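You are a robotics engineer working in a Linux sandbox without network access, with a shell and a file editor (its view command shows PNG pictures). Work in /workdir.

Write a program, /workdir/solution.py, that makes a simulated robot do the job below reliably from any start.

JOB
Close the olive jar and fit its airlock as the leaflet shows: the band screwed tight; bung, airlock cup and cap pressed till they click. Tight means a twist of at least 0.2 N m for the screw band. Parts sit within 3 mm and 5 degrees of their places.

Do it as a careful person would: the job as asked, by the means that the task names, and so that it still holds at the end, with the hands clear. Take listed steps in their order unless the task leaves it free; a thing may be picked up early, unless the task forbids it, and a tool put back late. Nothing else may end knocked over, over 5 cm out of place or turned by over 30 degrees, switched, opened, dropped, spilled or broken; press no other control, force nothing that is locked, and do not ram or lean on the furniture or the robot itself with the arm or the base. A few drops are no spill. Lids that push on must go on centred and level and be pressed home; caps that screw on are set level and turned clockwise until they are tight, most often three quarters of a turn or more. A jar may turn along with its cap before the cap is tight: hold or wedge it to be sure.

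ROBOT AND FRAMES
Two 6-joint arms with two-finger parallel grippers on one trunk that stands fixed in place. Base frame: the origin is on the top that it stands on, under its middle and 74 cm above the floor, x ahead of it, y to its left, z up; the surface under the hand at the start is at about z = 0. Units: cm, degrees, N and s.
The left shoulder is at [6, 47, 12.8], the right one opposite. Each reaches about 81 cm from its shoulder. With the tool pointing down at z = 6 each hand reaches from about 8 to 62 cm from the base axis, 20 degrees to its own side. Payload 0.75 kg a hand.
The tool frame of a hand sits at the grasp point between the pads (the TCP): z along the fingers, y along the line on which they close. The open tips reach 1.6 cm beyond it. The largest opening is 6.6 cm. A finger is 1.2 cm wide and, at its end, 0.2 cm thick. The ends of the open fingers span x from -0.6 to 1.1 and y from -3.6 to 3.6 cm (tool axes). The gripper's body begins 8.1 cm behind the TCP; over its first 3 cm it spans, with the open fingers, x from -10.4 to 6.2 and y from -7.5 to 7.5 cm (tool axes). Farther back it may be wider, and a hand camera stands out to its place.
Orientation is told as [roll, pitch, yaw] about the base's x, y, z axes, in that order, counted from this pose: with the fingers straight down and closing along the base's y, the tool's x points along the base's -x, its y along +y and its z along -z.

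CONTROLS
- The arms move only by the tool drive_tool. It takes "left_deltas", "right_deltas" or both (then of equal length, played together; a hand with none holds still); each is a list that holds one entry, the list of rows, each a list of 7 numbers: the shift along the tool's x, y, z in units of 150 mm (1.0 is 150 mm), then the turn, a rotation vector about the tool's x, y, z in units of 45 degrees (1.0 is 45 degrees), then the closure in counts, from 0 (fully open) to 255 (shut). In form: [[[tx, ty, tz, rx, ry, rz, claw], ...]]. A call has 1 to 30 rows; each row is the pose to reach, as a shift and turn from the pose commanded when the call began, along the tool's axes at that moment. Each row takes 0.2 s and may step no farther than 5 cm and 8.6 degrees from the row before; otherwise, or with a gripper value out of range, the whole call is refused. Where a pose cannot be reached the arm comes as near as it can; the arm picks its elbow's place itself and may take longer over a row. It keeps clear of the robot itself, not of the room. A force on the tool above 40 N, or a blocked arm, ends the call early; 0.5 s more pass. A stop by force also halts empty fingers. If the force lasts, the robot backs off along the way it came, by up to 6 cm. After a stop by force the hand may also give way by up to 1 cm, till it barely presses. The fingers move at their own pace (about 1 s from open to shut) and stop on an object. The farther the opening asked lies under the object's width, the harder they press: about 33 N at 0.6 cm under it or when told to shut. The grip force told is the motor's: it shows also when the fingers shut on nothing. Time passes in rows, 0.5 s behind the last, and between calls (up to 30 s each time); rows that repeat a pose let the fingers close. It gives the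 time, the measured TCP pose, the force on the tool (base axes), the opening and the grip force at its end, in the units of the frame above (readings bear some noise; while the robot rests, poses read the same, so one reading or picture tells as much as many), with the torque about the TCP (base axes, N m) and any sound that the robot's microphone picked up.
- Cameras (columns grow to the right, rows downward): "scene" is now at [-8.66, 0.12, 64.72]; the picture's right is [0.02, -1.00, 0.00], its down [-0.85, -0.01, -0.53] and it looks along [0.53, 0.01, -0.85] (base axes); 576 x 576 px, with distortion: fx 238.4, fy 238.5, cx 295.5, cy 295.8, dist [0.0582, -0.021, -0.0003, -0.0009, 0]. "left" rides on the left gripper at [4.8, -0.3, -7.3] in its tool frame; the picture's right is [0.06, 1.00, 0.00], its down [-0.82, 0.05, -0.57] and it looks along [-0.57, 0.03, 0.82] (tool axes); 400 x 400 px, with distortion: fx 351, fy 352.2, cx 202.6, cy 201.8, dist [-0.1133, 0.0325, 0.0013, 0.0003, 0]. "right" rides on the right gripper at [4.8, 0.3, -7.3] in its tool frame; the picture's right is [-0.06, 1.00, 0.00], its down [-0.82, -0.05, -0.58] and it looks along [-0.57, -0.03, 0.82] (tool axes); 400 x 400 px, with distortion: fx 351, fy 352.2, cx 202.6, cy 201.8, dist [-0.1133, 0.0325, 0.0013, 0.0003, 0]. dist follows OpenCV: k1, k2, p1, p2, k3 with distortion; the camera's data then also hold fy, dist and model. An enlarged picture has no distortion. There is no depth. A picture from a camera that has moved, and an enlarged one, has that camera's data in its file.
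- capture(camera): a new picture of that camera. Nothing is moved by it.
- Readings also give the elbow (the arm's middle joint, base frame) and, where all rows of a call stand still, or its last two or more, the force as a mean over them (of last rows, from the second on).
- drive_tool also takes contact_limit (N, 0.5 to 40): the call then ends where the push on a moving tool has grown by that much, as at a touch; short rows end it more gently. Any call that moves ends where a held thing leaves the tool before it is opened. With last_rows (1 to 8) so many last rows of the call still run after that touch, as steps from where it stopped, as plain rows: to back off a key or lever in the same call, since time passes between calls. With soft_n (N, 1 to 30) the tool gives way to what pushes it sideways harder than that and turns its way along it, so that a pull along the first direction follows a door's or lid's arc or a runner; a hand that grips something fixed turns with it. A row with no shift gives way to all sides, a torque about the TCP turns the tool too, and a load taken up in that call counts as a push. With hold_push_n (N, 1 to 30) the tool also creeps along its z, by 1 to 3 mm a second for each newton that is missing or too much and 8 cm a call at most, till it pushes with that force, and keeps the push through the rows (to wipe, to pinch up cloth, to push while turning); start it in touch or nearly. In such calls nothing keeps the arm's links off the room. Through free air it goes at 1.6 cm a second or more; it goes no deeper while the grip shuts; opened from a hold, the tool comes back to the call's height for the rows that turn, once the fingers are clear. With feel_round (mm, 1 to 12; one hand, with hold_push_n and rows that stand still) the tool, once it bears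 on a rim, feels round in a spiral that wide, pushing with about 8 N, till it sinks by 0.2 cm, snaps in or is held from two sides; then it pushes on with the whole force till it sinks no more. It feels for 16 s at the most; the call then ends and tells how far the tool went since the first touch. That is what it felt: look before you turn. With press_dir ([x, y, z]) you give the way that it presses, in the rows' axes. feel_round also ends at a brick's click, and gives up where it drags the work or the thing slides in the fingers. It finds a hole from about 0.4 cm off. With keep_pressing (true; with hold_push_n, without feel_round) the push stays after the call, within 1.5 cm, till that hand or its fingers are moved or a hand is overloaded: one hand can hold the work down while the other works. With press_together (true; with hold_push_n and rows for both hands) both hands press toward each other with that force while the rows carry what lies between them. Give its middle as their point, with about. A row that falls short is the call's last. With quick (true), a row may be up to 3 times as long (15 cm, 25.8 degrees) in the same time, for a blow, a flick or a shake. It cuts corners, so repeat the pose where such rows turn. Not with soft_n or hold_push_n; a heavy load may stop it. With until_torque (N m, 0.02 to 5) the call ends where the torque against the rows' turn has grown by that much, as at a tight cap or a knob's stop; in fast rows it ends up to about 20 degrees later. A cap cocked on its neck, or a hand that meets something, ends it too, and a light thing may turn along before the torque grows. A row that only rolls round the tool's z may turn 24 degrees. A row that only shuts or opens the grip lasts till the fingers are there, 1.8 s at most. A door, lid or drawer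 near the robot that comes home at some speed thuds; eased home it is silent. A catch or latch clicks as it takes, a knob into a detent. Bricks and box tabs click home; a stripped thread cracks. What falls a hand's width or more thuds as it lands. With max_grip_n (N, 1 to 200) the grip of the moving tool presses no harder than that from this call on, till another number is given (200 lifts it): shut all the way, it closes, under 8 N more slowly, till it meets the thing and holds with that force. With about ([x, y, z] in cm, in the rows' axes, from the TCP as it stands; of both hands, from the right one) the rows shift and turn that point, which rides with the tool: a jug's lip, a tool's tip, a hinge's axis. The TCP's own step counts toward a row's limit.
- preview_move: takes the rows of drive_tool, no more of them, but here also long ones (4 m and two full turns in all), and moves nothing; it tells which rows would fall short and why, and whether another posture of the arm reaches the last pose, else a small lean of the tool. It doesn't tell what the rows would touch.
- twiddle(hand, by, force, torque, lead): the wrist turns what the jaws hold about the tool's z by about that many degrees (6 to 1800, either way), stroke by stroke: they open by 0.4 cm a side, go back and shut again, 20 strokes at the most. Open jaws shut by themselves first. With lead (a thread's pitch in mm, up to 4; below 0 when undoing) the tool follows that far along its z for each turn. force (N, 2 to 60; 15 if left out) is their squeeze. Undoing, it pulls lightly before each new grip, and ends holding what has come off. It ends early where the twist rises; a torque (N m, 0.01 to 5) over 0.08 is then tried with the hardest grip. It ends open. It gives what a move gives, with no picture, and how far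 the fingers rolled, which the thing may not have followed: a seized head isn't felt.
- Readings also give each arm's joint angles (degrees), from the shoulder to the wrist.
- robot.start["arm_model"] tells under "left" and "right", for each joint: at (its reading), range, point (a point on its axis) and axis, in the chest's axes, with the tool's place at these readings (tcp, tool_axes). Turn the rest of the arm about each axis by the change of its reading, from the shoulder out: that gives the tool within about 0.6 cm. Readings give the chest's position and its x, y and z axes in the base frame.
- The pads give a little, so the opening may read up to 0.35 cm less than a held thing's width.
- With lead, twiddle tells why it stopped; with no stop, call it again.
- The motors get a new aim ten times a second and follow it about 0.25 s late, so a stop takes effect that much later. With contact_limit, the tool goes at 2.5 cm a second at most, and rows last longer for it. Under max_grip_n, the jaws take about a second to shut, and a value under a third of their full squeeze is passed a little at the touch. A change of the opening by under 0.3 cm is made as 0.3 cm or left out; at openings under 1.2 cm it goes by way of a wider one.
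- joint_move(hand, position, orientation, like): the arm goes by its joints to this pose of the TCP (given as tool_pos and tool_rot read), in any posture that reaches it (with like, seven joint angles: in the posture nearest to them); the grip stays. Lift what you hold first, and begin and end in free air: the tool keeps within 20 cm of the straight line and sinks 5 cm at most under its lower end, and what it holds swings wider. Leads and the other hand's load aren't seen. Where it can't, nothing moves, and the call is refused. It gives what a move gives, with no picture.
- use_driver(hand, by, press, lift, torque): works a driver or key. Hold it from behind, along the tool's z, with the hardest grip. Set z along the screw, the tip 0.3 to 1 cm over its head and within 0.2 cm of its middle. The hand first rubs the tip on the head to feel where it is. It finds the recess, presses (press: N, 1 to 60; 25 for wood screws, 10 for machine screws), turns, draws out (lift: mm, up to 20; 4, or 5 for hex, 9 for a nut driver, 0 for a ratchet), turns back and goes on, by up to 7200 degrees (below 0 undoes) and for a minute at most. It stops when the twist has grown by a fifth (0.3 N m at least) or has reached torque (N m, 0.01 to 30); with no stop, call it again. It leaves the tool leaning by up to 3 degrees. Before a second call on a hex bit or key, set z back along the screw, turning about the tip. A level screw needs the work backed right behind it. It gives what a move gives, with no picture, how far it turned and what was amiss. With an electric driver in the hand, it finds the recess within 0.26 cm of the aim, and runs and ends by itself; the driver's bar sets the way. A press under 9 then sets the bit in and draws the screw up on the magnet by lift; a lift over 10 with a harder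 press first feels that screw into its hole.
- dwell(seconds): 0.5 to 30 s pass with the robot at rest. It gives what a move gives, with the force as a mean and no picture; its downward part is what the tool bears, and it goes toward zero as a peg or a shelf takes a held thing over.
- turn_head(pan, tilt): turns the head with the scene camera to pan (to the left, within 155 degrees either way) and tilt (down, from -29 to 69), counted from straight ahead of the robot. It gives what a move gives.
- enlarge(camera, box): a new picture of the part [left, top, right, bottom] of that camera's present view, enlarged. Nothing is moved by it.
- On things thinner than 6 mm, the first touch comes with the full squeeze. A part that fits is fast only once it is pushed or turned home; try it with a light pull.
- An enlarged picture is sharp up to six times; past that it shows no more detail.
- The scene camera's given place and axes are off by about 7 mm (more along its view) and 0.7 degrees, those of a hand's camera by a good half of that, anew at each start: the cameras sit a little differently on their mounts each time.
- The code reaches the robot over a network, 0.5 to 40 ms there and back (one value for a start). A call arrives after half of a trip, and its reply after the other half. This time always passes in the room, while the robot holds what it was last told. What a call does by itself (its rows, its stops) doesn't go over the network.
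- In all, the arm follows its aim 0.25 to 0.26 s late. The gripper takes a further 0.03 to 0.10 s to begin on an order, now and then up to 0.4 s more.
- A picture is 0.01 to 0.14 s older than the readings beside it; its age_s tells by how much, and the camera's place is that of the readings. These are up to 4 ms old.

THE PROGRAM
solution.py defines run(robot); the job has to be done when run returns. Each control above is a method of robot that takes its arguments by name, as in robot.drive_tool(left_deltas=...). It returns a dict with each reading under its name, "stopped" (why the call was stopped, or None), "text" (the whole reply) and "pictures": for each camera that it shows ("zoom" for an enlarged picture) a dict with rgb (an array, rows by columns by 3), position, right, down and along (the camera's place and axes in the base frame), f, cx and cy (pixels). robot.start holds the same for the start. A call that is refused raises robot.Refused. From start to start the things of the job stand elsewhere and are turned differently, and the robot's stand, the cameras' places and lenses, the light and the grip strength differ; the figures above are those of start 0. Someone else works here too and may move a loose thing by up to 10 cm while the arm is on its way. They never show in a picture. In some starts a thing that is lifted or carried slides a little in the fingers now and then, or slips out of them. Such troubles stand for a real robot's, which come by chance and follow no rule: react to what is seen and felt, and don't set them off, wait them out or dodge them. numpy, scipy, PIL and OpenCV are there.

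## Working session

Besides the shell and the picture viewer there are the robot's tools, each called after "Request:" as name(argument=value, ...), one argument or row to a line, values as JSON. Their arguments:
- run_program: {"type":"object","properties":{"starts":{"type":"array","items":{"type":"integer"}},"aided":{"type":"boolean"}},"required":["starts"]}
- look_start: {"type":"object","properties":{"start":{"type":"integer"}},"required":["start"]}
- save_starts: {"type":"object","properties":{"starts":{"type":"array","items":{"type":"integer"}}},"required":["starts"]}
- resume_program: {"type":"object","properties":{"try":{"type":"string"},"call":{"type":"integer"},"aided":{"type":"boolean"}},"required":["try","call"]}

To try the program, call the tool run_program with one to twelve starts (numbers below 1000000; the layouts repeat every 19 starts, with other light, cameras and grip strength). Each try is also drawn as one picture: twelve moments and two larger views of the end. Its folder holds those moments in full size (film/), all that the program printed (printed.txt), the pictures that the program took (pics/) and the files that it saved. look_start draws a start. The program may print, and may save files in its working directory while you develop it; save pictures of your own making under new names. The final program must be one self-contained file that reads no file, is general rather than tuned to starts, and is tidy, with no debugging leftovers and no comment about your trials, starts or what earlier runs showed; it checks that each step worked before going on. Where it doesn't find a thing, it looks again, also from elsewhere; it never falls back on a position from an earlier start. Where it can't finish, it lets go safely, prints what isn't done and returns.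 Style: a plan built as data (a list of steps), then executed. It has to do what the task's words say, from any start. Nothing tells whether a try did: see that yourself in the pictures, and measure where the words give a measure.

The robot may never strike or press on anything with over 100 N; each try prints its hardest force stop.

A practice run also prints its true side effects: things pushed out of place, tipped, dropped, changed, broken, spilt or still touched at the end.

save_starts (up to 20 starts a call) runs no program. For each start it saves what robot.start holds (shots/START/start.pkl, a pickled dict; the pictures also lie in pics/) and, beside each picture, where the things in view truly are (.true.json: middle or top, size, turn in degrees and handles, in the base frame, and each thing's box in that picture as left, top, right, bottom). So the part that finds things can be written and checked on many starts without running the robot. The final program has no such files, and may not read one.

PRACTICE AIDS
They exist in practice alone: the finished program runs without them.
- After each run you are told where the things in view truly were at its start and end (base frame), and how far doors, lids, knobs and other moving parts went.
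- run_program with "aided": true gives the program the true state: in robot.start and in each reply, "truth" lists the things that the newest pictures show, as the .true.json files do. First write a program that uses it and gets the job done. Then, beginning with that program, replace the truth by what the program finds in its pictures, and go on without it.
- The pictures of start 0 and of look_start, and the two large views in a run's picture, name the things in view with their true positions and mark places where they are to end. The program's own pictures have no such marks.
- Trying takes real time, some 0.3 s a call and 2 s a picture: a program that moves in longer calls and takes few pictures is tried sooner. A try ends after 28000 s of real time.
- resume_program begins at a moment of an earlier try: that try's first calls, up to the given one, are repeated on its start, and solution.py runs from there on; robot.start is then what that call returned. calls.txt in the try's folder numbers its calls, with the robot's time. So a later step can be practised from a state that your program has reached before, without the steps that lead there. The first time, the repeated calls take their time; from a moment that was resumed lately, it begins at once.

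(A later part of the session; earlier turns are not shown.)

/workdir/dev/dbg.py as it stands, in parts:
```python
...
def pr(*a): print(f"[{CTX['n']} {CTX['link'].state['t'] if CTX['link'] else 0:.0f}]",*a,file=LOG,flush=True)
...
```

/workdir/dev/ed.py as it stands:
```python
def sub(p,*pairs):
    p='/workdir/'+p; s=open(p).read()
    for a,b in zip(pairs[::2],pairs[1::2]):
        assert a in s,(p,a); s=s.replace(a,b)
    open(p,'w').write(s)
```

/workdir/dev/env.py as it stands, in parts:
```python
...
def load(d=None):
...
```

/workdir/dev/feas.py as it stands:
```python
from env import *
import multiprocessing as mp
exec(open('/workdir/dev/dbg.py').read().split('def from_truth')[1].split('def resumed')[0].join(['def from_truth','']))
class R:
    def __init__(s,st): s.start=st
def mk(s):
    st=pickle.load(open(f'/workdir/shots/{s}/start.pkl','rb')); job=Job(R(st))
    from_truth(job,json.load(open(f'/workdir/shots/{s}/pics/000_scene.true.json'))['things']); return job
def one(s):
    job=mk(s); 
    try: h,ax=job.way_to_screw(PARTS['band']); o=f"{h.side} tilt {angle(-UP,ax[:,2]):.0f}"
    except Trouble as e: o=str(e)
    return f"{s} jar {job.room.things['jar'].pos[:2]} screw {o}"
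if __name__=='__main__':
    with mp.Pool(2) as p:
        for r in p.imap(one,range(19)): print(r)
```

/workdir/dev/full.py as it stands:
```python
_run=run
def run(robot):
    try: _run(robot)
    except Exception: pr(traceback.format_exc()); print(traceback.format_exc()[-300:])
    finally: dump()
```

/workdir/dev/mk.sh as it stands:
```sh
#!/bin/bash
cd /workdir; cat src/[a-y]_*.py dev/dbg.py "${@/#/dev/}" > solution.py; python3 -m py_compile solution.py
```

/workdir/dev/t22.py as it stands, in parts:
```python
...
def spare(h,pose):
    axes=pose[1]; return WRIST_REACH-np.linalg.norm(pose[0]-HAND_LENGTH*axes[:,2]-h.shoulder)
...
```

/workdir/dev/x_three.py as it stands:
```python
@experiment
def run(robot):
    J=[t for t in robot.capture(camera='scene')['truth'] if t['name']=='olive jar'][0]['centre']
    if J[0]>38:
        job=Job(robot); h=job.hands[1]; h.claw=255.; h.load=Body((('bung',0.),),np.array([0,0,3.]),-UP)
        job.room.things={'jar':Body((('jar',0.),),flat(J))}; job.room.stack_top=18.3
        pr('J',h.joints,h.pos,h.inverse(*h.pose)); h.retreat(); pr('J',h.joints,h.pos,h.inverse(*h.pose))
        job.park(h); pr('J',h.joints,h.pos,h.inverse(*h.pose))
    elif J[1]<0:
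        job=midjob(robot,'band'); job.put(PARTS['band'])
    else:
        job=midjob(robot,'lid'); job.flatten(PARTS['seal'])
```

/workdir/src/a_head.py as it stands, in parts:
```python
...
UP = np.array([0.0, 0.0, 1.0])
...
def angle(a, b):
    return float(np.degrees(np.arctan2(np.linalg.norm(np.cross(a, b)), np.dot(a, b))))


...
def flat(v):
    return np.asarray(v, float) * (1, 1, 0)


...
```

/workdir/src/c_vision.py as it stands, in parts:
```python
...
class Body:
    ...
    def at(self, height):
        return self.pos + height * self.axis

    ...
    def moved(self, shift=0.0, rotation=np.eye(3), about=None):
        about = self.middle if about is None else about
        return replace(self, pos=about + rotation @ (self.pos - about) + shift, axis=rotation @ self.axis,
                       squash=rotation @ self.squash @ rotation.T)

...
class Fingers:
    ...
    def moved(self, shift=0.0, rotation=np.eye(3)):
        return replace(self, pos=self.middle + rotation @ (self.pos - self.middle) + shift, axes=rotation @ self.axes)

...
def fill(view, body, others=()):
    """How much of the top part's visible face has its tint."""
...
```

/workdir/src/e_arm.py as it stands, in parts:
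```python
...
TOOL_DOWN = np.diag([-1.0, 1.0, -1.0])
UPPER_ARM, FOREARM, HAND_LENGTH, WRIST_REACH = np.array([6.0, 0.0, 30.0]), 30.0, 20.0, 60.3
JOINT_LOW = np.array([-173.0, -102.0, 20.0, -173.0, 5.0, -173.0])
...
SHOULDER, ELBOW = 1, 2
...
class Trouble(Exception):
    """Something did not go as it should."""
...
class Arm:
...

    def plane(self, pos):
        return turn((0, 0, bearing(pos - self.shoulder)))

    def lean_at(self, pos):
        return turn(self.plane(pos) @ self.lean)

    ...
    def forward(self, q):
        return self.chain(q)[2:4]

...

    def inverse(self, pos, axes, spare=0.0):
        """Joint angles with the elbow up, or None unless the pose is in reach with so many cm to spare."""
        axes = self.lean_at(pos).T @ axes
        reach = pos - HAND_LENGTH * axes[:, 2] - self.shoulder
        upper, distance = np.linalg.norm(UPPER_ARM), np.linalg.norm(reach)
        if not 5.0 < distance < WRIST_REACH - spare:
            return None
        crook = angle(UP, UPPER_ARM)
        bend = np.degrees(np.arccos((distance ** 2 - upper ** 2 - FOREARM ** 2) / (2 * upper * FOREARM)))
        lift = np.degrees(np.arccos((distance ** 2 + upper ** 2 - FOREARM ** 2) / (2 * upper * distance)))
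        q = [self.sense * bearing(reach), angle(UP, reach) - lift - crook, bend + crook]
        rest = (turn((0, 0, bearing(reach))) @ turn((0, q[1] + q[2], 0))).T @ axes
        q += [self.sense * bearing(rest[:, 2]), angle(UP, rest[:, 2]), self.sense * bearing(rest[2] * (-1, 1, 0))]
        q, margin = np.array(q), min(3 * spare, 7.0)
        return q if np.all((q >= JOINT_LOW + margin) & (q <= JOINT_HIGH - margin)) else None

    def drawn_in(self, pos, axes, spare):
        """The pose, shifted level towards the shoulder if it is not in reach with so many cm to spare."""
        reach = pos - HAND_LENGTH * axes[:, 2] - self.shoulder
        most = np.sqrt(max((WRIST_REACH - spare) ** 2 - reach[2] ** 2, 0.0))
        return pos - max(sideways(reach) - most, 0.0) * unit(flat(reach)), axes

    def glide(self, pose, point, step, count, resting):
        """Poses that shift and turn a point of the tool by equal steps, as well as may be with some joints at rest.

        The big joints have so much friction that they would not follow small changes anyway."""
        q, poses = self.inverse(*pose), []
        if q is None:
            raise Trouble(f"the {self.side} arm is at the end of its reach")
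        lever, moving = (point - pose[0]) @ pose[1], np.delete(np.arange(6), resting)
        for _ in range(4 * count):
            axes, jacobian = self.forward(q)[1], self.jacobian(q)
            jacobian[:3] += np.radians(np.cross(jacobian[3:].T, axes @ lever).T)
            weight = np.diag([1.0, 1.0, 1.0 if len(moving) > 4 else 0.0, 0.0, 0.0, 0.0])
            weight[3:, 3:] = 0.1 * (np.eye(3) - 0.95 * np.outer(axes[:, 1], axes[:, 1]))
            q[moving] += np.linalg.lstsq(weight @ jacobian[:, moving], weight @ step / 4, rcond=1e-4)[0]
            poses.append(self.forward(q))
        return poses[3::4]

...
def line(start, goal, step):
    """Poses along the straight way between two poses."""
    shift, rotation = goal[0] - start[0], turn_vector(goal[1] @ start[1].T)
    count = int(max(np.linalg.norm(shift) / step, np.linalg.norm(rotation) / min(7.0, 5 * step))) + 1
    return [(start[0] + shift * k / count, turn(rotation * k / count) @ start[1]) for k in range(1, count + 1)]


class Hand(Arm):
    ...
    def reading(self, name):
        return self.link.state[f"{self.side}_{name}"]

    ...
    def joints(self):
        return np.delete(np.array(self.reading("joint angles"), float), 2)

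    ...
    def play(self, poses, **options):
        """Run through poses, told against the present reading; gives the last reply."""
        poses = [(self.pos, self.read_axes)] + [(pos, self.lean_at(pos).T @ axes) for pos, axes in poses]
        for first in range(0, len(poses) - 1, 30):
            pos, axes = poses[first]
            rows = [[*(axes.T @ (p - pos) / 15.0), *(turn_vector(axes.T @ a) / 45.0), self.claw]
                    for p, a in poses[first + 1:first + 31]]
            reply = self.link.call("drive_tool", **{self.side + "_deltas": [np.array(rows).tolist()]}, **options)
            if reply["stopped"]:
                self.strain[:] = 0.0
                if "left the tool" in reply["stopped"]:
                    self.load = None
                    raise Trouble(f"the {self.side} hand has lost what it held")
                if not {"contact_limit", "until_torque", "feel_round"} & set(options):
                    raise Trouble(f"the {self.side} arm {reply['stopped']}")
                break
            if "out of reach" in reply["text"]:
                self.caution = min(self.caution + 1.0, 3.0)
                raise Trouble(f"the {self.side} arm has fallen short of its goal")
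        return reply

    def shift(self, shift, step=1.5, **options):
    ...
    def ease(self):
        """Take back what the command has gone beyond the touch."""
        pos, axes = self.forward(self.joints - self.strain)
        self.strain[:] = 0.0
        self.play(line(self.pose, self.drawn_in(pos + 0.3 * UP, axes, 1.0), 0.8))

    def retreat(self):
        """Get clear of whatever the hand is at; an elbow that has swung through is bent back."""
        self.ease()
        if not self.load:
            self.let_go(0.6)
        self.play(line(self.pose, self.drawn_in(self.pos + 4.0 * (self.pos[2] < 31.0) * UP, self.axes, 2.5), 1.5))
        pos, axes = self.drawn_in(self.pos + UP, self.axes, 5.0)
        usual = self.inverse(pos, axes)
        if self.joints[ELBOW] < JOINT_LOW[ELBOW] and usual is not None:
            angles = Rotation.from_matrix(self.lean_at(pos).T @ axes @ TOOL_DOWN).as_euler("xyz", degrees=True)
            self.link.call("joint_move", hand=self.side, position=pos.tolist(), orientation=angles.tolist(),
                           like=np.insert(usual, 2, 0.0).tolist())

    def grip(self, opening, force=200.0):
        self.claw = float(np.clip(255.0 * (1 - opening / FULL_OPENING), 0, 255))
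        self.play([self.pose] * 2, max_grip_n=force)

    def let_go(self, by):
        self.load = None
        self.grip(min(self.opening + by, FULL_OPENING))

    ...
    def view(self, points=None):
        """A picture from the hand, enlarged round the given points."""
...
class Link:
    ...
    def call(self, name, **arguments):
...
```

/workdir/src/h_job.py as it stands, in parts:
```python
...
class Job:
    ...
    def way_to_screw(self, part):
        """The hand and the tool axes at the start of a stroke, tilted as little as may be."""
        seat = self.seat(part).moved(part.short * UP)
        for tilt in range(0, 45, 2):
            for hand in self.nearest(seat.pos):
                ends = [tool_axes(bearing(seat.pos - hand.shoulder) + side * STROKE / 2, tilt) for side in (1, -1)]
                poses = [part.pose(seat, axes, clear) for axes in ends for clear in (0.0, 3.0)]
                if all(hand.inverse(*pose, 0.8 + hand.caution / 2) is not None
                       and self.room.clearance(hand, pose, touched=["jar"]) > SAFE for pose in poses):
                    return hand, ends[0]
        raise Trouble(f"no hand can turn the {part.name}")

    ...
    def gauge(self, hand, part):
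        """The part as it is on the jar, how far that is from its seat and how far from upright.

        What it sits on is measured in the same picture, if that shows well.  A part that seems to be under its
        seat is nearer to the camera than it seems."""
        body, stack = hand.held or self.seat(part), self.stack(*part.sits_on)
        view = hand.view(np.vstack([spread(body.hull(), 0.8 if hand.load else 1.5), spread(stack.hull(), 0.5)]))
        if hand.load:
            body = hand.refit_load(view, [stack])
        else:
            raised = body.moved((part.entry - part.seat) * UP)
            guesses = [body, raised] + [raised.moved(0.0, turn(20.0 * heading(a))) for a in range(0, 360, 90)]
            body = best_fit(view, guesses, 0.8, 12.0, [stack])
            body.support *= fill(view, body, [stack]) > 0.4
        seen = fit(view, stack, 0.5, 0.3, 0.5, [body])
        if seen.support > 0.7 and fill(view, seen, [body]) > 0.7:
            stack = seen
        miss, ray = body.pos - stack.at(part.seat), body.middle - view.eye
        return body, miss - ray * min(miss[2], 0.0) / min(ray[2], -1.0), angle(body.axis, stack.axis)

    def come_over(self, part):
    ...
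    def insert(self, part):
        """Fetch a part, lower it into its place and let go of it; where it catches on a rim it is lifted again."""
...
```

Request:
resume_program(
  try="024_start12",
  call=102,
  aided=true,
)

```text
start 12: the program ran to its end; ended at 257 s after 48 calls; force stops 0; side effects: none; picture: runs/028_start12/film.png
truly, at the start (base frame, cm): olive jar middle [17.8, -7.1, 8.3], turned 103.0 degrees; stoneware weight middle [37.3, 16.2, 1.3], turned 114.0 degrees; rubber seal middle [19.3, 27.6, 0.4], turned -94.0 degrees; lid with a hole middle [24.3, 7.6, 1.1], turned 14.0 degrees; airlock float middle [24.7, -32.5, 1.7], turned -137.0 degrees; screw band middle [32.4, 28.3, 0.9], turned -179.0 degrees; rubber bung middle [29.8, 17.8, 1.3], turned 160.0 degrees; airlock cup middle [46.5, -13.2, 1.8], turned -154.0 degrees; airlock cap middle [43.2, -2.9, 0.6], turned 141.0 degrees; airlock holder middle [35.5, -11.0, 1.1], turned -90.0 degrees; leaflet middle [61.5, 22.4, 13.3], turned -84.0 degrees
truly, at the end (base frame, cm): olive jar middle [17.8, -7.1, 8.3], turned 103.0 degrees; stoneware weight middle [17.7, -7.2, 14.4], turned 84.0 degrees; lid with a hole middle [17.7, -7.3, 17.3], turned -49.0 degrees; airlock float middle [24.7, -32.5, 1.7], turned -137.0 degrees; screw band middle [17.8, -7.1, 16.8], turned 11.0 degrees; rubber bung middle [29.8, 17.8, 1.3], turned 160.0 degrees; airlock cup middle [46.5, -13.2, 1.8], turned -154.0 degrees; airlock holder middle [35.5, -11.0, 1.1], turned -90.0 degrees
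```

Request:
resume_program(
  try="024_start14",
  call=163,
  aided=true,
)

```text
start 14: the program ran to its end; ended at 400 s after 77 calls; force stops 0; side effects: none; picture: runs/029_start14/film.png
truly, at the start (base frame, cm): olive jar middle [21.8, 5.1, 8.3], turned -43.0 degrees; stoneware weight middle [43.1, 28.3, 1.3], turned -103.0 degrees; rubber seal middle [4.0, 32.7, 0.4], turned 42.0 degrees; lid with a hole middle [8.6, 10.5, 1.1], turned 178.0 degrees; airlock float middle [27.6, -23.7, 1.7], turned 172.0 degrees; screw band middle [43.7, 12.1, 0.9], turned 83.0 degrees; rubber bung middle [35.5, 0.1, 1.3], turned -24.0 degrees; airlock cup middle [48.6, -7.0, 1.8], turned 79.0 degrees; airlock cap middle [14.0, -16.6, 0.6], turned 103.0 degrees; airlock holder middle [30.5, -11.0, 1.1], turned -90.0 degrees; leaflet middle [60.6, 23.8, 13.3], turned -87.0 degrees
truly, at the end (base frame, cm): olive jar middle [21.8, 5.1, 8.3], turned -42.0 degrees; stoneware weight middle [21.8, 5.3, 14.4], turned -78.0 degrees; rubber seal middle [21.7, 5.1, 16.3], turned -145.0 degrees; lid with a hole middle [8.6, 10.5, 1.1], turned 178.0 degrees; airlock float middle [27.6, -23.7, 1.7], turned 172.0 degrees; screw band middle [43.7, 12.1, 0.9], turned 83.0 degrees; rubber bung middle [35.5, 0.1, 1.3], turned -24.0 degrees; airlock cup middle [48.6, -7.0, 1.8], turned 79.0 degrees; airlock cap middle [14.0, -16.6, 0.6], turned 103.0 degrees; airlock holder middle [30.5, -11.0, 1.1], turned -90.0 degrees; leaflet middle [60.6, 23.8, 13.3], turned -87.0 degrees
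```

Request:
resume_program(
  try="024_start7",
  call=368,
  aided=true,
)

```text
start 7: the program ran to its end; ended at 739 s after 5 calls; force stops 0; side effects: oj bung is still touched; picture: runs/030_start7/film.png
truly, at the start (base frame, cm): olive jar middle [40.8, 3.8, 8.3], turned -9.0 degrees; stoneware weight middle [11.8, 16.8, 1.3], turned -127.0 degrees; rubber seal middle [29.3, 24.9, 0.4], turned 34.0 degrees; lid with a hole middle [33.9, 16.0, 1.1], turned 100.0 degrees; airlock float middle [39.1, -27.2, 1.7], turned 174.0 degrees; screw band middle [43.1, 31.6, 0.9], turned -55.0 degrees; rubber bung middle [25.8, -26.7, 1.3], turned 147.0 degrees; airlock cup middle [13.2, -20.2, 1.8], turned 118.0 degrees; airlock cap middle [14.7, -2.7, 0.6], turned -83.0 degrees; airlock holder middle [35.5, -11.0, 1.1], turned -90.0 degrees; leaflet middle [62.9, 25.3, 13.3], turned -98.0 degrees
truly, at the end (base frame, cm): olive jar middle [40.7, 3.8, 8.3], turned -9.0 degrees; stoneware weight middle [40.8, 3.8, 14.4], turned -102.0 degrees; lid with a hole middle [40.6, 3.8, 17.2], turned -132.0 degrees; airlock float middle [39.1, -27.2, 1.7], turned 174.0 degrees; screw band middle [40.7, 3.8, 16.2], turned -37.0 degrees; rubber bung middle [40.8, 4.5, 19.9], turned -55.0 degrees; airlock cup middle [13.2, -20.2, 1.8], turned 118.0 degrees; airlock cap middle [14.7, -2.7, 0.6], turned -83.0 degrees; airlock holder middle [35.5, -11.0, 1.1], turned -90.0 degrees; leaflet middle [62.9, 25.3, 13.3], turned -98.0 degrees

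    self.play(line(self.pose, self.drawn_in(pos + 0.3 * UP, axes, 1.0), 0.8))
    ~~~~~~~~~^^^^^^^^^^^^^^^^^^^^^^^^^^^^^^^^^^^^^^^^^^^^^^^^^^^^^^^^^^^^^^^^
  File "solution.py", line 1796, in play
    r=_play(self,poses,**o)
  File "solution.py", line 858, in play
    raise Trouble(f"the {self.side} arm has fallen short of its goal")
<run_path>.Trouble: the right arm has fallen short of its goal
```

```bash
cd /workdir/runs; for d in 028_start12 029_start14 030_start7; do echo == $d; grep -E "GAUGE|TEXT|STOP|FEEL|TRUE|bear|TROUBLE|\] J " $d/log.txt | sed -e 's/weight[^;]*; *//' | cut -c1-200 | awk '/TRUE/{p=$0;next} {if(p)print p; p=""; print}' | head -50; done
```

```text
== 028_start12
[34 243]    TRUE band [-0.2 -0.1 18.3] tilt 3 yaw 3.0
[35 245] bear 1.44 0.0 went [ 0.02 -0.1  -0.95] F [0.8, -3.6, 9.6]
[36 245]    TRUE lid [-0.1 -0.1 17.3] tilt 2; band [-0.2 -0.2 17.3] tilt 2 yaw 3.0
[36 245] GAUGE band held [-0.01 -0.03  1.12] slant 2.2 sup 0.82 w 5.85
[38 252] STOP stopped in row 2 (left hand): it sank and bears again, or is held from two sides; the commanded pose is now the measured one
[38 252] TEXT the left tool went since the first touch: [0.11, 0.24, -0.64]
[38 252] FEEL 3.0 went [ 0.19  0.1  -0.72]
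[39 252]    TRUE lid [-0.1 -0.2 17.3] tilt 1; band [ 0.   0.  16.8] tilt 0 yaw 11.0
[39 252] GAUGE band held [0.05 0.19 0.56] slant 1.7 sup 0.82 w 5.74
[43 257] GAUGE band free [0.04 0.19 0.59] slant 2.0 sup 0.91 w 6.61
== 029_start14
[1 283]    TRUE seal [-0.1 -0.1 16.7] tilt 8; JAR [21.8, 5.1, 8.3, -42.0, 0]
[16 317] bear 1.90 12.0 went [-0.06  0.07 -1.47] F [2.7, -4.9, 24.4]
[20 322]    TRUE seal [ 0.   0.  16.6] tilt 6
[20 322] GAUGE seal free [-0.    0.11  0.  ] slant 3.9 sup 0.97 w 4.2
[31 340] bear 1.75 8.0 went [-0.06  0.02 -1.9 ] F [1.5, -4.8, 15.4]
[36 346]    TRUE seal [-0.1  0.  16.4] tilt 2
[36 346] GAUGE seal free [-0.05  0.13  0.  ] slant 3.7 sup 0.98 w 4.23
[46 363] bear 1.55 10.0 went [ 0.01 -0.02 -1.38] F [4.9, -10.3, 18.9]
[51 368]    TRUE seal [-0.1  0.  16.3] tilt 1
[51 368] GAUGE seal free [-0.03  0.47  0.  ] slant 1.7 sup 0.97 w 4.2
[55 375] bear 2.02 12.0 went [ 0.32  0.35 -2.16] F [3.2, -2.5, 19.6]
[60 381] GAUGE seal free [-0.12  0.55 -0.  ] slant 1.7 sup 0.98 w 4.2
[67 394] bear 1.85 14.0 went [ 0.02 -0.05 -1.51] F [4.6, -10.1, 28.1]
[72 400] GAUGE seal free [-0.17  0.59  0.  ] slant 1.7 sup 0.99 w 4.17
== 030_start7
[0 0] J [55.6 55.5  1.4  0.3 96.8 -0.5] [41.03  4.3  23.3 ] None
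[1 739] TEXT right hand out of reach, approached as far as the arm can: row 1 (row 1: joint 3 at its end (1 is at the shoulder); short by 0.6 cm and 0.0 degrees) | stops so far: 1
[1 739] TROUBLE the right arm has fallen short of its goal
```

```bash
cd /workdir/dev; cat > /tmp/e.py <<'E'
from ed import sub
s=open('/workdir/src/e_arm.py').read()
i=s.index('        self.ease()\n        if not self.load:'); j=s.index('    def grip')
sub('src/e_arm.py',s[i:j],'''        if not self.load:
            self.let_go(0.6)
        lift = 4.0 * UP * (self.pos[2] < 31.0)
        pos, axes = self.drawn_in(self.pos + lift, self.axes, 4.0)
        usual = self.inverse(pos, axes)
        if self.joints[ELBOW] < JOINT_LOW[ELBOW] and usual is not None:
            angles = Rotation.from_matrix(self.lean_at(pos).T @ axes @ TOOL_DOWN).as_euler("xyz", degrees=True)
            self.link.call("joint_move", hand=self.side, position=pos.tolist(), orientation=angles.tolist(),
                           like=np.insert(usual, 2, 0.0).tolist())
        else:
            self.ease()
            self.play(line(self.pose, self.drawn_in(self.pos + lift, self.axes, 2.5), 1.5))

''')
sub('src/h_job.py','''        if seen.support > 0.7 and fill(view, seen, [body]) > 0.7:
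            stack = seen
        miss, ray = body.pos - stack.at(part.seat), body.middle - view.eye
        return body, miss - ray * min(miss[2], 0.0) / min(ray[2], -1.0), angle(body.axis, stack.axis)
''','''        if seen.support > 0.7 and fill(view, seen, [body]) > 0.7:
            stack, ray = seen, body.middle - view.eye
            body = body.moved(ray * max(stack.at(part.seat)[2] - body.pos[2], 0.0) / min(ray[2], -1.0))
        return body, body.pos - stack.at(part.seat), angle(body.axis, stack.axis)
''','''that shows well.  A part that seems to be under its
        seat is nearer to the camera than it seems."""''','''that shows well; a part that then seems to be
        under its seat is nearer to the camera than it seems."""''')
E
PYTHONPATH=. python3 /tmp/e.py; ./mk.sh x_three.py
```

```text
(no output)
```

Request:
resume_program(
  try="024_start7",
  call=368,
  aided=true,
)

```text
start 7: the program ran to its end; ended at 745 s after 6 calls; force stops 0; side effects: oj bung is still touched; picture: runs/031_start7/film.png
truly, at the start (base frame, cm): olive jar middle [40.8, 3.8, 8.3], turned -9.0 degrees; stoneware weight middle [11.8, 16.8, 1.3], turned -127.0 degrees; rubber seal middle [29.3, 24.9, 0.4], turned 34.0 degrees; lid with a hole middle [33.9, 16.0, 1.1], turned 100.0 degrees; airlock float middle [39.1, -27.2, 1.7], turned 174.0 degrees; screw band middle [43.1, 31.6, 0.9], turned -55.0 degrees; rubber bung middle [25.8, -26.7, 1.3], turned 147.0 degrees; airlock cup middle [13.2, -20.2, 1.8], turned 118.0 degrees; airlock cap middle [14.7, -2.7, 0.6], turned -83.0 degrees; airlock holder middle [35.5, -11.0, 1.1], turned -90.0 degrees; leaflet middle [62.9, 25.3, 13.3], turned -98.0 degrees
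truly, at the end (base frame, cm): olive jar middle [40.7, 3.8, 8.3], turned -9.0 degrees; stoneware weight middle [40.8, 3.8, 14.4], turned -102.0 degrees; lid with a hole middle [40.6, 3.8, 17.2], turned -132.0 degrees; airlock float middle [39.1, -27.2, 1.7], turned 174.0 degrees; screw band middle [40.7, 3.8, 16.2], turned -37.0 degrees; rubber bung middle [49.9, -36.5, 36.6], turned -93.0 degrees; airlock cup middle [13.2, -20.2, 1.8], turned 118.0 degrees; airlock cap middle [14.7, -2.7, 0.6], turned -83.0 degrees
ark
    hand.play(self.room.route(hand, hand.home))
    ~~~~~~~~~^^^^^^^^^^^^^^^^^^^^^^^^^^^^^^^^^^
  File "solution.py", line 1798, in play
    r=_play(self,poses,**o)
  File "solution.py", line 854, in play
    raise Trouble(f"the {self.side} arm {reply['stopped']}")
<run_path>.Trouble: the right arm stopped in row 20 (right hand): the arm was blocked; the commanded pose is now the measured one
```

```bash
cd /workdir/runs; cat 031*/log.txt | cut -c1-250 | tail -20
```

```text
[1 740] J [ 55.5  53.2   2.    0.3 105.2  -0.5] [39.25  1.65 24.33] None
[2 745] STOP stopped in row 20 (right hand): the arm was blocked; the commanded pose is now the measured one
[2 745] TEXT stops so far: 2
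[2 745] TROUBLE the right arm stopped in row 20 (right hand): the arm was blocked; the commanded pose is now the measured one
[2 745] Traceback (most recent call last):
  File "solution.py", line 1850, in run
    try: f(resumed(robot))
         ~^^^^^^^^^^^^^^^^
  File "solution.py", line 1861, in run
    job.park(h); pr('J',h.joints,h.pos,h.inverse(*h.pose))
    ~~~~~~~~^^^
  File "solution.py", line 1319, in park
    hand.play(self.room.route(hand, hand.home))
    ~~~~~~~~~^^^^^^^^^^^^^^^^^^^^^^^^^^^^^^^^^^
  File "solution.py", line 1798, in play
    r=_play(self,poses,**o)
  File "solution.py", line 854, in play
    raise Trouble(f"the {self.side} arm {reply['stopped']}")
<run_path>.Trouble: the right arm stopped in row 20 (right hand): the arm was blocked; the commanded pose is now the measured one
```

```bash
cd /workdir/runs; cat 031*/log.txt | cut -c1-250 | head -5; tail -4 031*/calls.txt; python3 - <<'E'
import pickle,numpy as np
s=pickle.load(open('/workdir/shots/7/start.pkl','rb'))
for k,v in s['arm_model']['right'].items(): print(k,np.round(v,1).tolist() if not isinstance(v,str) else v)
E
```

```text
[0 0] J [55.6 55.5  1.4  0.3 96.8 -0.5] [41.03  4.3  23.3 ] None
[1 740] TEXT stops so far: 1
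[1 740] J [ 55.5  53.2   2.    0.3 105.2  -0.5] [39.25  1.65 24.33] None
[2 745] STOP stopped in row 20 (right hand): the arm was blocked; the commanded pose is now the measured one
[2 745] TEXT stops so far: 2
371 738.0 s capture
372 738.1 s capture
373 739.9 s joint_move
374 745.0 s drive_tool
at [50.6, 11.4, 0.0, 66.3, 0.0, 103.0, 50.5]
range [[-175.0, 175.0], [-104.0, 70.0], [0.0, 0.0], [2.0, 178.0], [-175.0, 175.0], [-105.0, 126.0], [-175.0, 175.0]]
point [[6.0, -47.0, -4.8], [6.0, -47.0, 0.0], [6.0, -47.0, 0.0], [13.5, -37.9, 28.2], [25.9, -22.8, 32.4], [32.1, -15.2, 34.6], [32.0, -15.3, 24.1]]
axis [[0.0, 0.0, 1.0], [-0.8, 0.6, 0.0], [0.0, 0.0, 0.0], [-0.8, 0.6, 0.0], [0.6, 0.8, 0.2], [-0.8, 0.6, 0.0], [-0.0, -0.0, -1.0]]Traceback (most recent call last):
  File "<stdin>", line 3, in <module>
    return _wrapfunc(a, 'round', decimals=decimals, out=out)
    return _wrapit(obj, method, *args, **kwds)
    result = getattr(arr, method)(*args, **kwds)
numpy._core._exceptions._UFuncOutputCastingError: Cannot cast ufunc 'multiply' output from dtype('float64') to dtype('bool') with casting rule 'same_kind'
```

View /workdir/runs/031_start7/film.png

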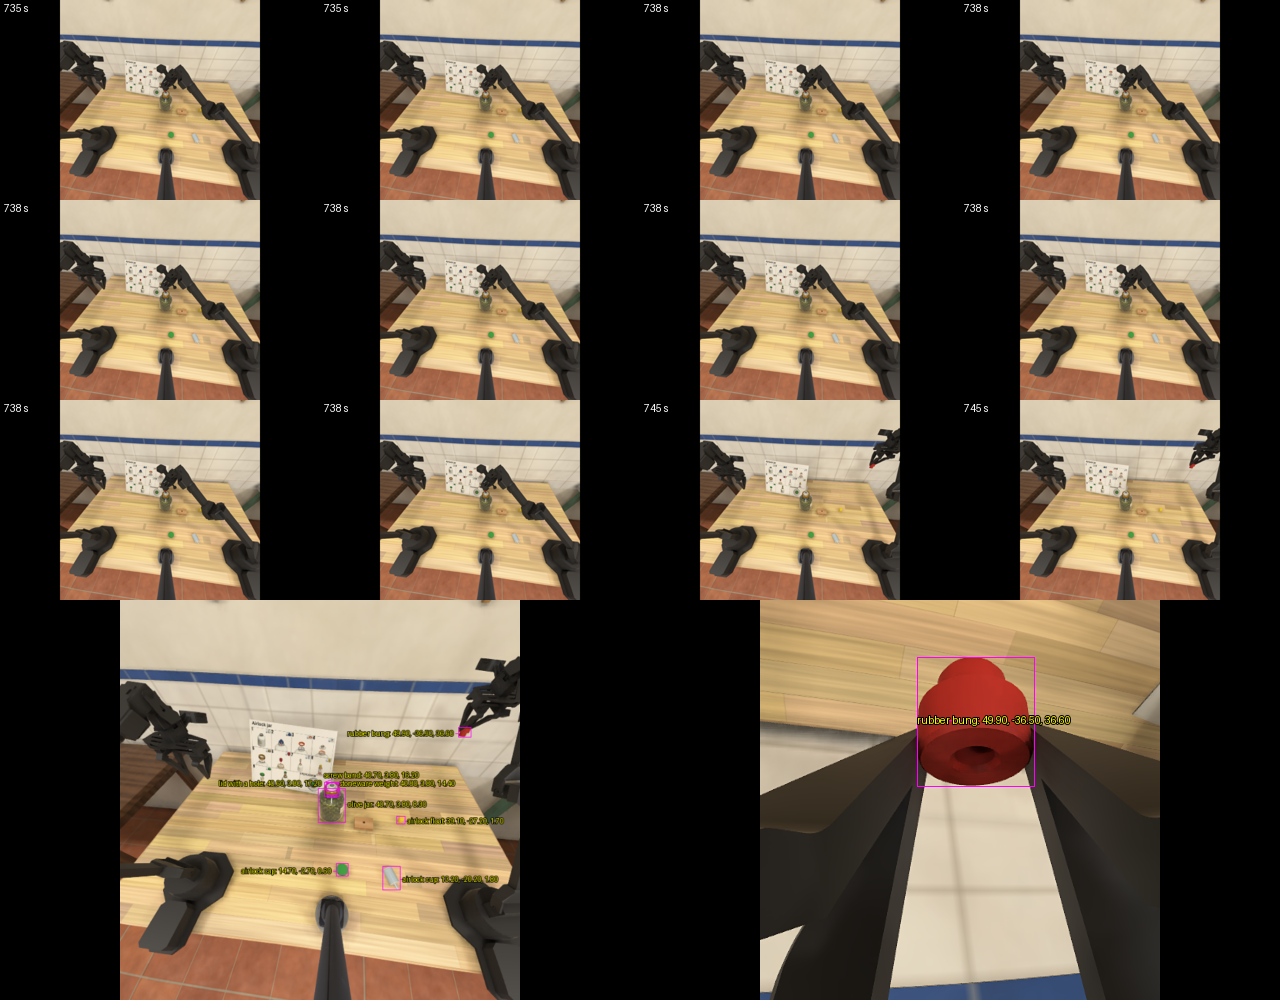

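```bash
cd /workdir/dev; cat > x_jm.py <<'E'
@experiment
def run(robot):
    job=Job(robot); h=job.hands[1]; h.claw=255.
    for sp in (4.,8.,14.):
        pos,axes=h.drawn_in(flat(h.pos)+29*UP,h.axes,sp); usual=h.inverse(pos,axes)
        ang=Rotation.from_matrix(axes@TOOL_DOWN).as_euler("xyz",degrees=True); pr(pos,ang,usual,h.reading('tool_rot'))
        try:
            r=job.link.call("joint_move",hand=h.side,position=pos.tolist(),orientation=ang.tolist(),like=np.insert(usual,2,0.).tolist())
            pr(r['text'][:300]); pr('J',h.joints,h.pos,h.inverse(*h.pose))
        except Trouble: pass
E
./mk.sh x_jm.py
```

```text
(no output)
```

Request:
resume_program(
  try="024_start7",
  call=368,
  aided=true,
)

```text
start 7: the program ran to its end; ended at 742 s after 6 calls; force stops 0; side effects: oj bung is still touched; picture: runs/032_start7/film.png
truly, at the start (base frame, cm): olive jar middle [40.8, 3.8, 8.3], turned -9.0 degrees; stoneware weight middle [11.8, 16.8, 1.3], turned -127.0 degrees; rubber seal middle [29.3, 24.9, 0.4], turned 34.0 degrees; lid with a hole middle [33.9, 16.0, 1.1], turned 100.0 degrees; airlock float middle [39.1, -27.2, 1.7], turned 174.0 degrees; screw band middle [43.1, 31.6, 0.9], turned -55.0 degrees; rubber bung middle [25.8, -26.7, 1.3], turned 147.0 degrees; airlock cup middle [13.2, -20.2, 1.8], turned 118.0 degrees; airlock cap middle [14.7, -2.7, 0.6], turned -83.0 degrees; airlock holder middle [35.5, -11.0, 1.1], turned -90.0 degrees; leaflet middle [62.9, 25.3, 13.3], turned -98.0 degrees
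truly, at the end (base frame, cm): olive jar middle [40.7, 3.8, 8.3], turned -9.0 degrees; stoneware weight middle [40.8, 3.8, 14.4], turned -102.0 degrees; lid with a hole middle [40.6, 3.8, 17.2], turned -132.0 degrees; airlock float middle [39.1, -27.2, 1.7], turned 174.0 degrees; screw band middle [40.7, 3.8, 16.2], turned -37.0 degrees; rubber bung middle [33.2, -6.8, 29.6], turned -54.0 degrees; airlock cup middle [13.2, -20.2, 1.8], turned 118.0 degrees; airlock cap middle [14.7, -2.7, 0.6], turned -83.0 degrees; airlock holder middle [35.5, -11.0, 1.1], turned -90.0 degrees
```

```bash
cd /workdir/runs; cat 032*/log.txt | cut -c1-250 | tail -40
```

```text
[0 0] [36.24 -2.69 29.  ] [  0.1 -26.3  56.1] [55.56 19.9  54.71  0.35 79.09 -0.55] [0.1, -26.3, 56.1]
[1 740] TEXT stops so far: 1
[1 740] t: 739.8
left_tool_pos: [27.89, 43.0, 32.01]
left_tool_rot: [2.6, 1.0, -10.2]
left_contact_force: [0.7, -0.9, -0.4]
left_moment: [-0.01, 0.02, 0.02]
left_grip_width: 6.6
left_grasp_force: 0.2
left_joint angles: [12.7, -22.5, 0.0, 94.7, -2.7, 108.9, 1.5]
left_elbow: [0.19, 48.33, 42.81]
right_tool_po
[1 740] J [ 55.5  51.6   1.9   0.3 106.8  -0.5] [38.78  0.94 25.79] None
[1 740] [31.71 -9.36 29.  ] [  0.1 -19.7  56.1] [55.53  6.64 71.98  0.3  81.69 -0.58] [0.1, -19.7, 56.1]
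[2 741] TEXT stops so far: 1
[2 741] t: 740.9
left_tool_pos: [27.89, 43.0, 32.01]
left_tool_rot: [2.6, 1.0, -10.2]
left_contact_force: [-0.8, -0.7, -0.5]
left_moment: [0.0, 0.02, -0.04]
left_grip_width: 6.6
left_grasp_force: 0.1
left_joint angles: [12.7, -22.5, 0.0, 94.7, -2.7, 108.9, 1.5]
left_elbow: [0.19, 48.33, 42.81]
right_tool_po
[2 741] J [ 55.5  50.2   1.9   0.4 113.5  -0.5] [37.37 -1.19 26.54] None
[2 741] [ 25.54 -18.37  29.  ] [  0.2 -14.5  56.1] [ 55.46 -11.19  91.66   0.36  85.04  -0.65] [0.2, -14.5, 56.1]
[3 742] TEXT stops so far: 1
[3 742] t: 742.0
left_tool_pos: [27.89, 43.01, 32.01]
left_tool_rot: [2.6, 1.0, -10.2]
left_contact_force: [-0.1, -1.0, 0.5]
left_moment: [0.04, 0.01, 0.02]
left_grip_width: 6.6
left_grasp_force: 0.0
left_joint angles: [12.7, -22.5, 0.0, 94.7, -2.7, 108.9, 1.5]
left_elbow: [0.19, 48.33, 42.81]
right_tool_po
[3 742] J [ 55.4  43.7   1.9   0.4 126.3  -0.5] [33.88 -6.36 31.6 ] None
```

```bash
cd /workdir/dev; cat > x_jm.py <<'E'
@experiment
def run(robot):
    job=Job(robot); h=job.hands[1]; h.claw=255.
    def go(q):
        try: h.play([h.forward(x) for x in np.linspace(h.joints,q,8)[1:]])
        except Trouble: pass
        pr('J',h.joints,h.pos)
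    go(h.joints+(0,-8,0,0,8,0))
    go(h.joints+(0,-5,40,0,-35,0))
    go(h.joints+(0,-5,40,0,-35,0))
E
./mk.sh x_jm.py
```

```text
(no output)
```

Request:
resume_program(
  try="024_start7",
  call=368,
  aided=true,
)

```text
start 7: the program ran to its end; ended at 744 s after 6 calls; force stops 1, the hardest at 40 N; side effects: oj band is still touched; oj bung is still touched; picture: runs/033_start7/film.png
truly, at the start (base frame, cm): olive jar middle [40.8, 3.8, 8.3], turned -9.0 degrees; stoneware weight middle [11.8, 16.8, 1.3], turned -127.0 degrees; rubber seal middle [29.3, 24.9, 0.4], turned 34.0 degrees; lid with a hole middle [33.9, 16.0, 1.1], turned 100.0 degrees; airlock float middle [39.1, -27.2, 1.7], turned 174.0 degrees; screw band middle [43.1, 31.6, 0.9], turned -55.0 degrees; rubber bung middle [25.8, -26.7, 1.3], turned 147.0 degrees; airlock cup middle [13.2, -20.2, 1.8], turned 118.0 degrees; airlock cap middle [14.7, -2.7, 0.6], turned -83.0 degrees; airlock holder middle [35.5, -11.0, 1.1], turned -90.0 degrees; leaflet middle [62.9, 25.3, 13.3], turned -98.0 degrees
truly, at the end (base frame, cm): olive jar middle [40.7, 3.8, 8.3], turned -9.0 degrees; stoneware weight middle [40.8, 3.8, 14.4], turned -102.0 degrees; lid with a hole middle [40.6, 3.8, 17.2], turned -132.0 degrees; screw band middle [40.7, 3.8, 16.2], turned -37.0 degrees; airlock cup middle [13.2, -20.2, 1.8], turned 118.0 degrees; airlock cap middle [14.7, -2.7, 0.6], turned -83.0 degrees; airlock holder middle [35.5, -11.0, 1.1], turned -90.0 degrees; leaflet middle [62.9, 25.3, 13.3], turned -98.0 degrees
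```

```bash
cd /workdir/runs; cat 033*/log.txt | cut -c1-250 | tail -40
```

```text
[1 740] TEXT stops so far: 1
[1 740] J [ 55.6  49.2   1.6   0.2 104.5  -0.5] [38.81  1.09 28.69]
[2 742] TEXT right hand out of reach, approached as far as the arm can: row 5 (row 5: joint 3 at its end (1 is at the shoulder); short by 2.3 cm and 0.0 degrees) | stops so far: 1
[2 742] TROUBLE the right arm has fallen short of its goal
[2 742] J [55.7 55.1  2.   0.1 96.6 -0.5] [40.92  4.33 23.44]
[3 744] STOP stopped in row 7 (right hand): the force on the tool passed its limit at 40 N (the readings are from after the stop); the commanded pose is now the measured one
[3 744] TEXT stops so far: 2, the hardest at 40 N
[3 744] TROUBLE the right arm stopped in row 7 (right hand): the force on the tool passed its limit at 40 N (the readings are from after the stop); the commanded pose is now the measured one
[3 744] J [55.5 64.6  1.   0.  84.  -1.6] [43.98  8.32 15.44]
```

```bash
cd /workdir/dev; cat > x_jm.py <<'E'
@experiment
def run(robot):
    job=Job(robot); h=job.hands[1]; h.claw=255.
    h.play([h.forward(x) for x in np.linspace(h.joints,h.joints+(0,-8,0,0,8,0),8)[1:]])
    for like in (True,False,True):
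        pos,axes=h.home; usual=h.inverse(pos,axes)
        ang=Rotation.from_matrix(axes@TOOL_DOWN).as_euler("xyz",degrees=True); pr(pos,ang,usual,h.reading('tool_rot'))
        try:
            r=job.link.call("joint_move",hand=h.side,position=pos.tolist(),orientation=ang.tolist(),**(dict(like=np.insert(usual,2,0.).tolist()) if like else {}))
            pr(r['stopped'],r['text'][-300:]); pr('J',h.joints,h.pos,h.inverse(*h.pose))
        except Trouble: pass
E
./mk.sh x_jm.py
```

```text
(no output)
```

Request:
resume_program(
  try="024_start7",
  call=368,
  aided=true,
)

```text
start 7: the program ran to its end; ended at 744 s after 7 calls; force stops 0; side effects: oj bung is still touched; picture: runs/034_start7/film.png
truly, at the start (base frame, cm): olive jar middle [40.8, 3.8, 8.3], turned -9.0 degrees; stoneware weight middle [11.8, 16.8, 1.3], turned -127.0 degrees; rubber seal middle [29.3, 24.9, 0.4], turned 34.0 degrees; lid with a hole middle [33.9, 16.0, 1.1], turned 100.0 degrees; airlock float middle [39.1, -27.2, 1.7], turned 174.0 degrees; screw band middle [43.1, 31.6, 0.9], turned -55.0 degrees; rubber bung middle [25.8, -26.7, 1.3], turned 147.0 degrees; airlock cup middle [13.2, -20.2, 1.8], turned 118.0 degrees; airlock cap middle [14.7, -2.7, 0.6], turned -83.0 degrees; airlock holder middle [35.5, -11.0, 1.1], turned -90.0 degrees; leaflet middle [62.9, 25.3, 13.3], turned -98.0 degrees
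truly, at the end (base frame, cm): olive jar middle [40.7, 3.8, 8.3], turned -9.0 degrees; stoneware weight middle [40.8, 3.8, 14.4], turned -102.0 degrees; lid with a hole middle [40.6, 3.8, 17.2], turned -132.0 degrees; airlock float middle [39.1, -27.2, 1.7], turned 174.0 degrees; screw band middle [40.7, 3.8, 16.2], turned -37.0 degrees; rubber bung middle [48.5, -34.5, 38.3], turned -97.0 degrees; airlock cup middle [13.2, -20.2, 1.8], turned 118.0 degrees; airlock cap middle [14.7, -2.7, 0.6], turned -83.0 degrees
```

```bash
cd /workdir/runs; cat 034*/log.txt | cut -c1-250 | tail -40
```

```text
[1 740] TEXT stops so far: 1
[1 740] [ 28.   -42.99  32.  ] [ 0.   0.  10.3] [ 10.3  -22.97  95.03   0.   107.93  -0.  ] [0.0, -24.9, 56.1]
[2 742] TEXT stops so far: 1
[2 742] None 7, -0.67, -0.04]
right_grip_width: 2.54
right_grasp_force: 11.2
right_joint angles: [15.9, 32.4, 0.0, 3.4, 0.3, 126.2, 1.9]
right_elbow: [26.29, -41.21, 34.9]
chest position: [0.0, 0.01, 12.8]
chest axes: [[1.0, 0.0, 0.0], [0.0, 1.0, 0.0], [0.0, 0.0, 1.0]]
head pan, tilt: [6.1, 51.4]
stops so far: 1
[2 742] J [ 15.9  32.4   3.4   0.3 126.2   1.9] [ 49.12 -34.61  40.22] None
[2 742] [ 28.   -42.99  32.  ] [ 0.   0.  10.3] [ 10.3  -22.97  95.03   0.   107.93  -0.  ] [0.8, -17.9, 14.1]
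[3 743] TEXT stops so far: 1
[3 743] None 4, -0.69, -0.03]
right_grip_width: 2.54
right_grasp_force: 10.1
right_joint angles: [15.8, 32.4, 0.0, 3.4, 0.4, 126.2, 1.9]
right_elbow: [26.29, -41.21, 34.9]
chest position: [0.0, 0.01, 12.8]
chest axes: [[1.0, 0.0, 0.0], [0.0, 1.0, 0.0], [0.0, 0.0, 1.0]]
head pan, tilt: [6.1, 51.4]
stops so far: 1
[3 743] J [ 15.8  32.4   3.4   0.4 126.2   1.9] [ 49.08 -34.68  40.28] None
[3 743] [ 28.   -42.99  32.  ] [ 0.   0.  10.3] [ 10.3  -22.97  95.03   0.   107.93  -0.  ] [0.9, -18.0, 14.0]
[4 744] TEXT stops so far: 1
[4 744] None 4, -0.68, -0.03]
right_grip_width: 2.54
right_grasp_force: 10.5
right_joint angles: [15.8, 32.4, 0.0, 3.4, 0.4, 126.2, 1.9]
right_elbow: [26.3, -41.29, 35.01]
chest position: [0.0, 0.01, 12.8]
chest axes: [[1.0, 0.0, 0.0], [0.0, 1.0, 0.0], [0.0, 0.0, 1.0]]
head pan, tilt: [6.1, 51.4]
stops so far: 1
[4 744] J [ 15.8  32.4   3.4   0.4 126.2   1.9] [ 49.07 -34.69  40.3 ] None
```

```bash
cd /workdir/dev; cat > /tmp/e.py <<'E'
from ed import sub
s=open('/workdir/src/e_arm.py').read()
i=s.index('    def retreat'); j=s.index('    def grip')
sub('src/e_arm.py',s[i:j],'''    def retreat(self):
        """Get clear of whatever the hand is at."""
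        if not self.load:
            self.let_go(0.6)
        self.ease()
        if self.pos[2] < 31.0:
            self.play(line(self.pose, self.drawn_in(self.pos + 4.0 * UP, self.axes, 2.5), 1.5))

''',
'''    def inverse(self, pos, axes, spare=0.0):
        """Joint angles with the elbow up, or None unless the pose is in reach with so many cm to spare."""
        axes = self.lean_at(pos).T @ axes
        reach = pos - HAND_LENGTH * axes[:, 2] - self.shoulder
''','''    def reach(self, pos, axes):
        """From the shoulder to the wrist, as the readings have it."""
        return pos - HAND_LENGTH * self.lean_at(pos).T @ axes[:, 2] - self.shoulder

    def inverse(self, pos, axes, spare=0.0):
        """Joint angles with the elbow up, or None unless the pose is in reach with so many cm to spare."""
        reach, axes = self.reach(pos, axes), self.lean_at(pos).T @ axes
''',
'''        reach = pos - HAND_LENGTH * axes[:, 2] - self.shoulder
        most =''','''        reach = self.reach(pos, axes)
        most =''',
'''        """Run through poses, told against the present reading; gives the last reply."""
''','''        """Run through poses, told against the present reading; gives the last reply.

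        The arm is never stretched out fully, for its elbow could swing through and stay there."""
        now, *reaches = (np.linalg.norm(self.reach(*pose)) for pose in (self.pose, *poses))
        if max(reaches) > max(now + 0.1, WRIST_REACH - 0.6):
            self.fall_short()
''',
'''                self.caution = min(self.caution + 1.0, 3.0)
                raise Trouble(f"the {self.side} arm has fallen short of its goal")
        return reply
''','''                self.fall_short()
        return reply

    def fall_short(self):
        self.caution = min(self.caution + 1.0, 3.0)
        raise Trouble(f"the {self.side} arm does not reach its goal")
''',
'''        q, poses = self.inverse(*pose), []
        if q is None:
            raise Trouble(f"the {self.side} arm is at the end of its reach")
''','''        q, poses = self.inverse(*pose), []
        if q is None:
            self.fall_short()
''')
s=open('/workdir/src/e_arm.py').read()
a='''    def fall_short(self):
        self.caution = min(self.caution + 1.0, 3.0)
        raise Trouble(f"the {self.side} arm does not reach its goal")

'''
sub('src/e_arm.py',a,'','    def plane(self, pos):',a+'    def plane(self, pos):')
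sub('src/h_job.py','hand.inverse(*pose, 0.8 + hand.caution / 2)','hand.inverse(*pose, 1.3 + hand.caution / 2)')
E
PYTHONPATH=. python3 /tmp/e.py; python3 feas.py; ./mk.sh full.py
```

```text
0 jar [35.8 -1.9] screw right tilt 10
1 jar [28.   5.3] screw left tilt 0
2 jar [28.8 -4.4] screw right tilt 0
3 jar [30.   2.2] screw left tilt 0
4 jar [24.5 10.4] screw left tilt 0
5 jar [16.9  6.6] screw left tilt 0
6 jar [23.5  3.2] screw left tilt 0
7 jar [40.8  3.8] screw left tilt 16
8 jar [27.6 -8. ] screw right tilt 0
9 jar [30.5 10.1] screw left tilt 0
10 jar [19.6 -4.5] screw right tilt 0
11 jar [27.9 -6.1] screw right tilt 0
12 jar [17.8 -7.1] screw right tilt 0
13 jar [41.7  5.1] screw left tilt 14
14 jar [21.8  5.1] screw left tilt 0
15 jar [30.4 -3. ] screw right tilt 0
16 jar [25.4  5.2] screw left tilt 0
17 jar [20.8 10. ] screw left tilt 0
18 jar [23.5  8.9] screw left tilt 0
```

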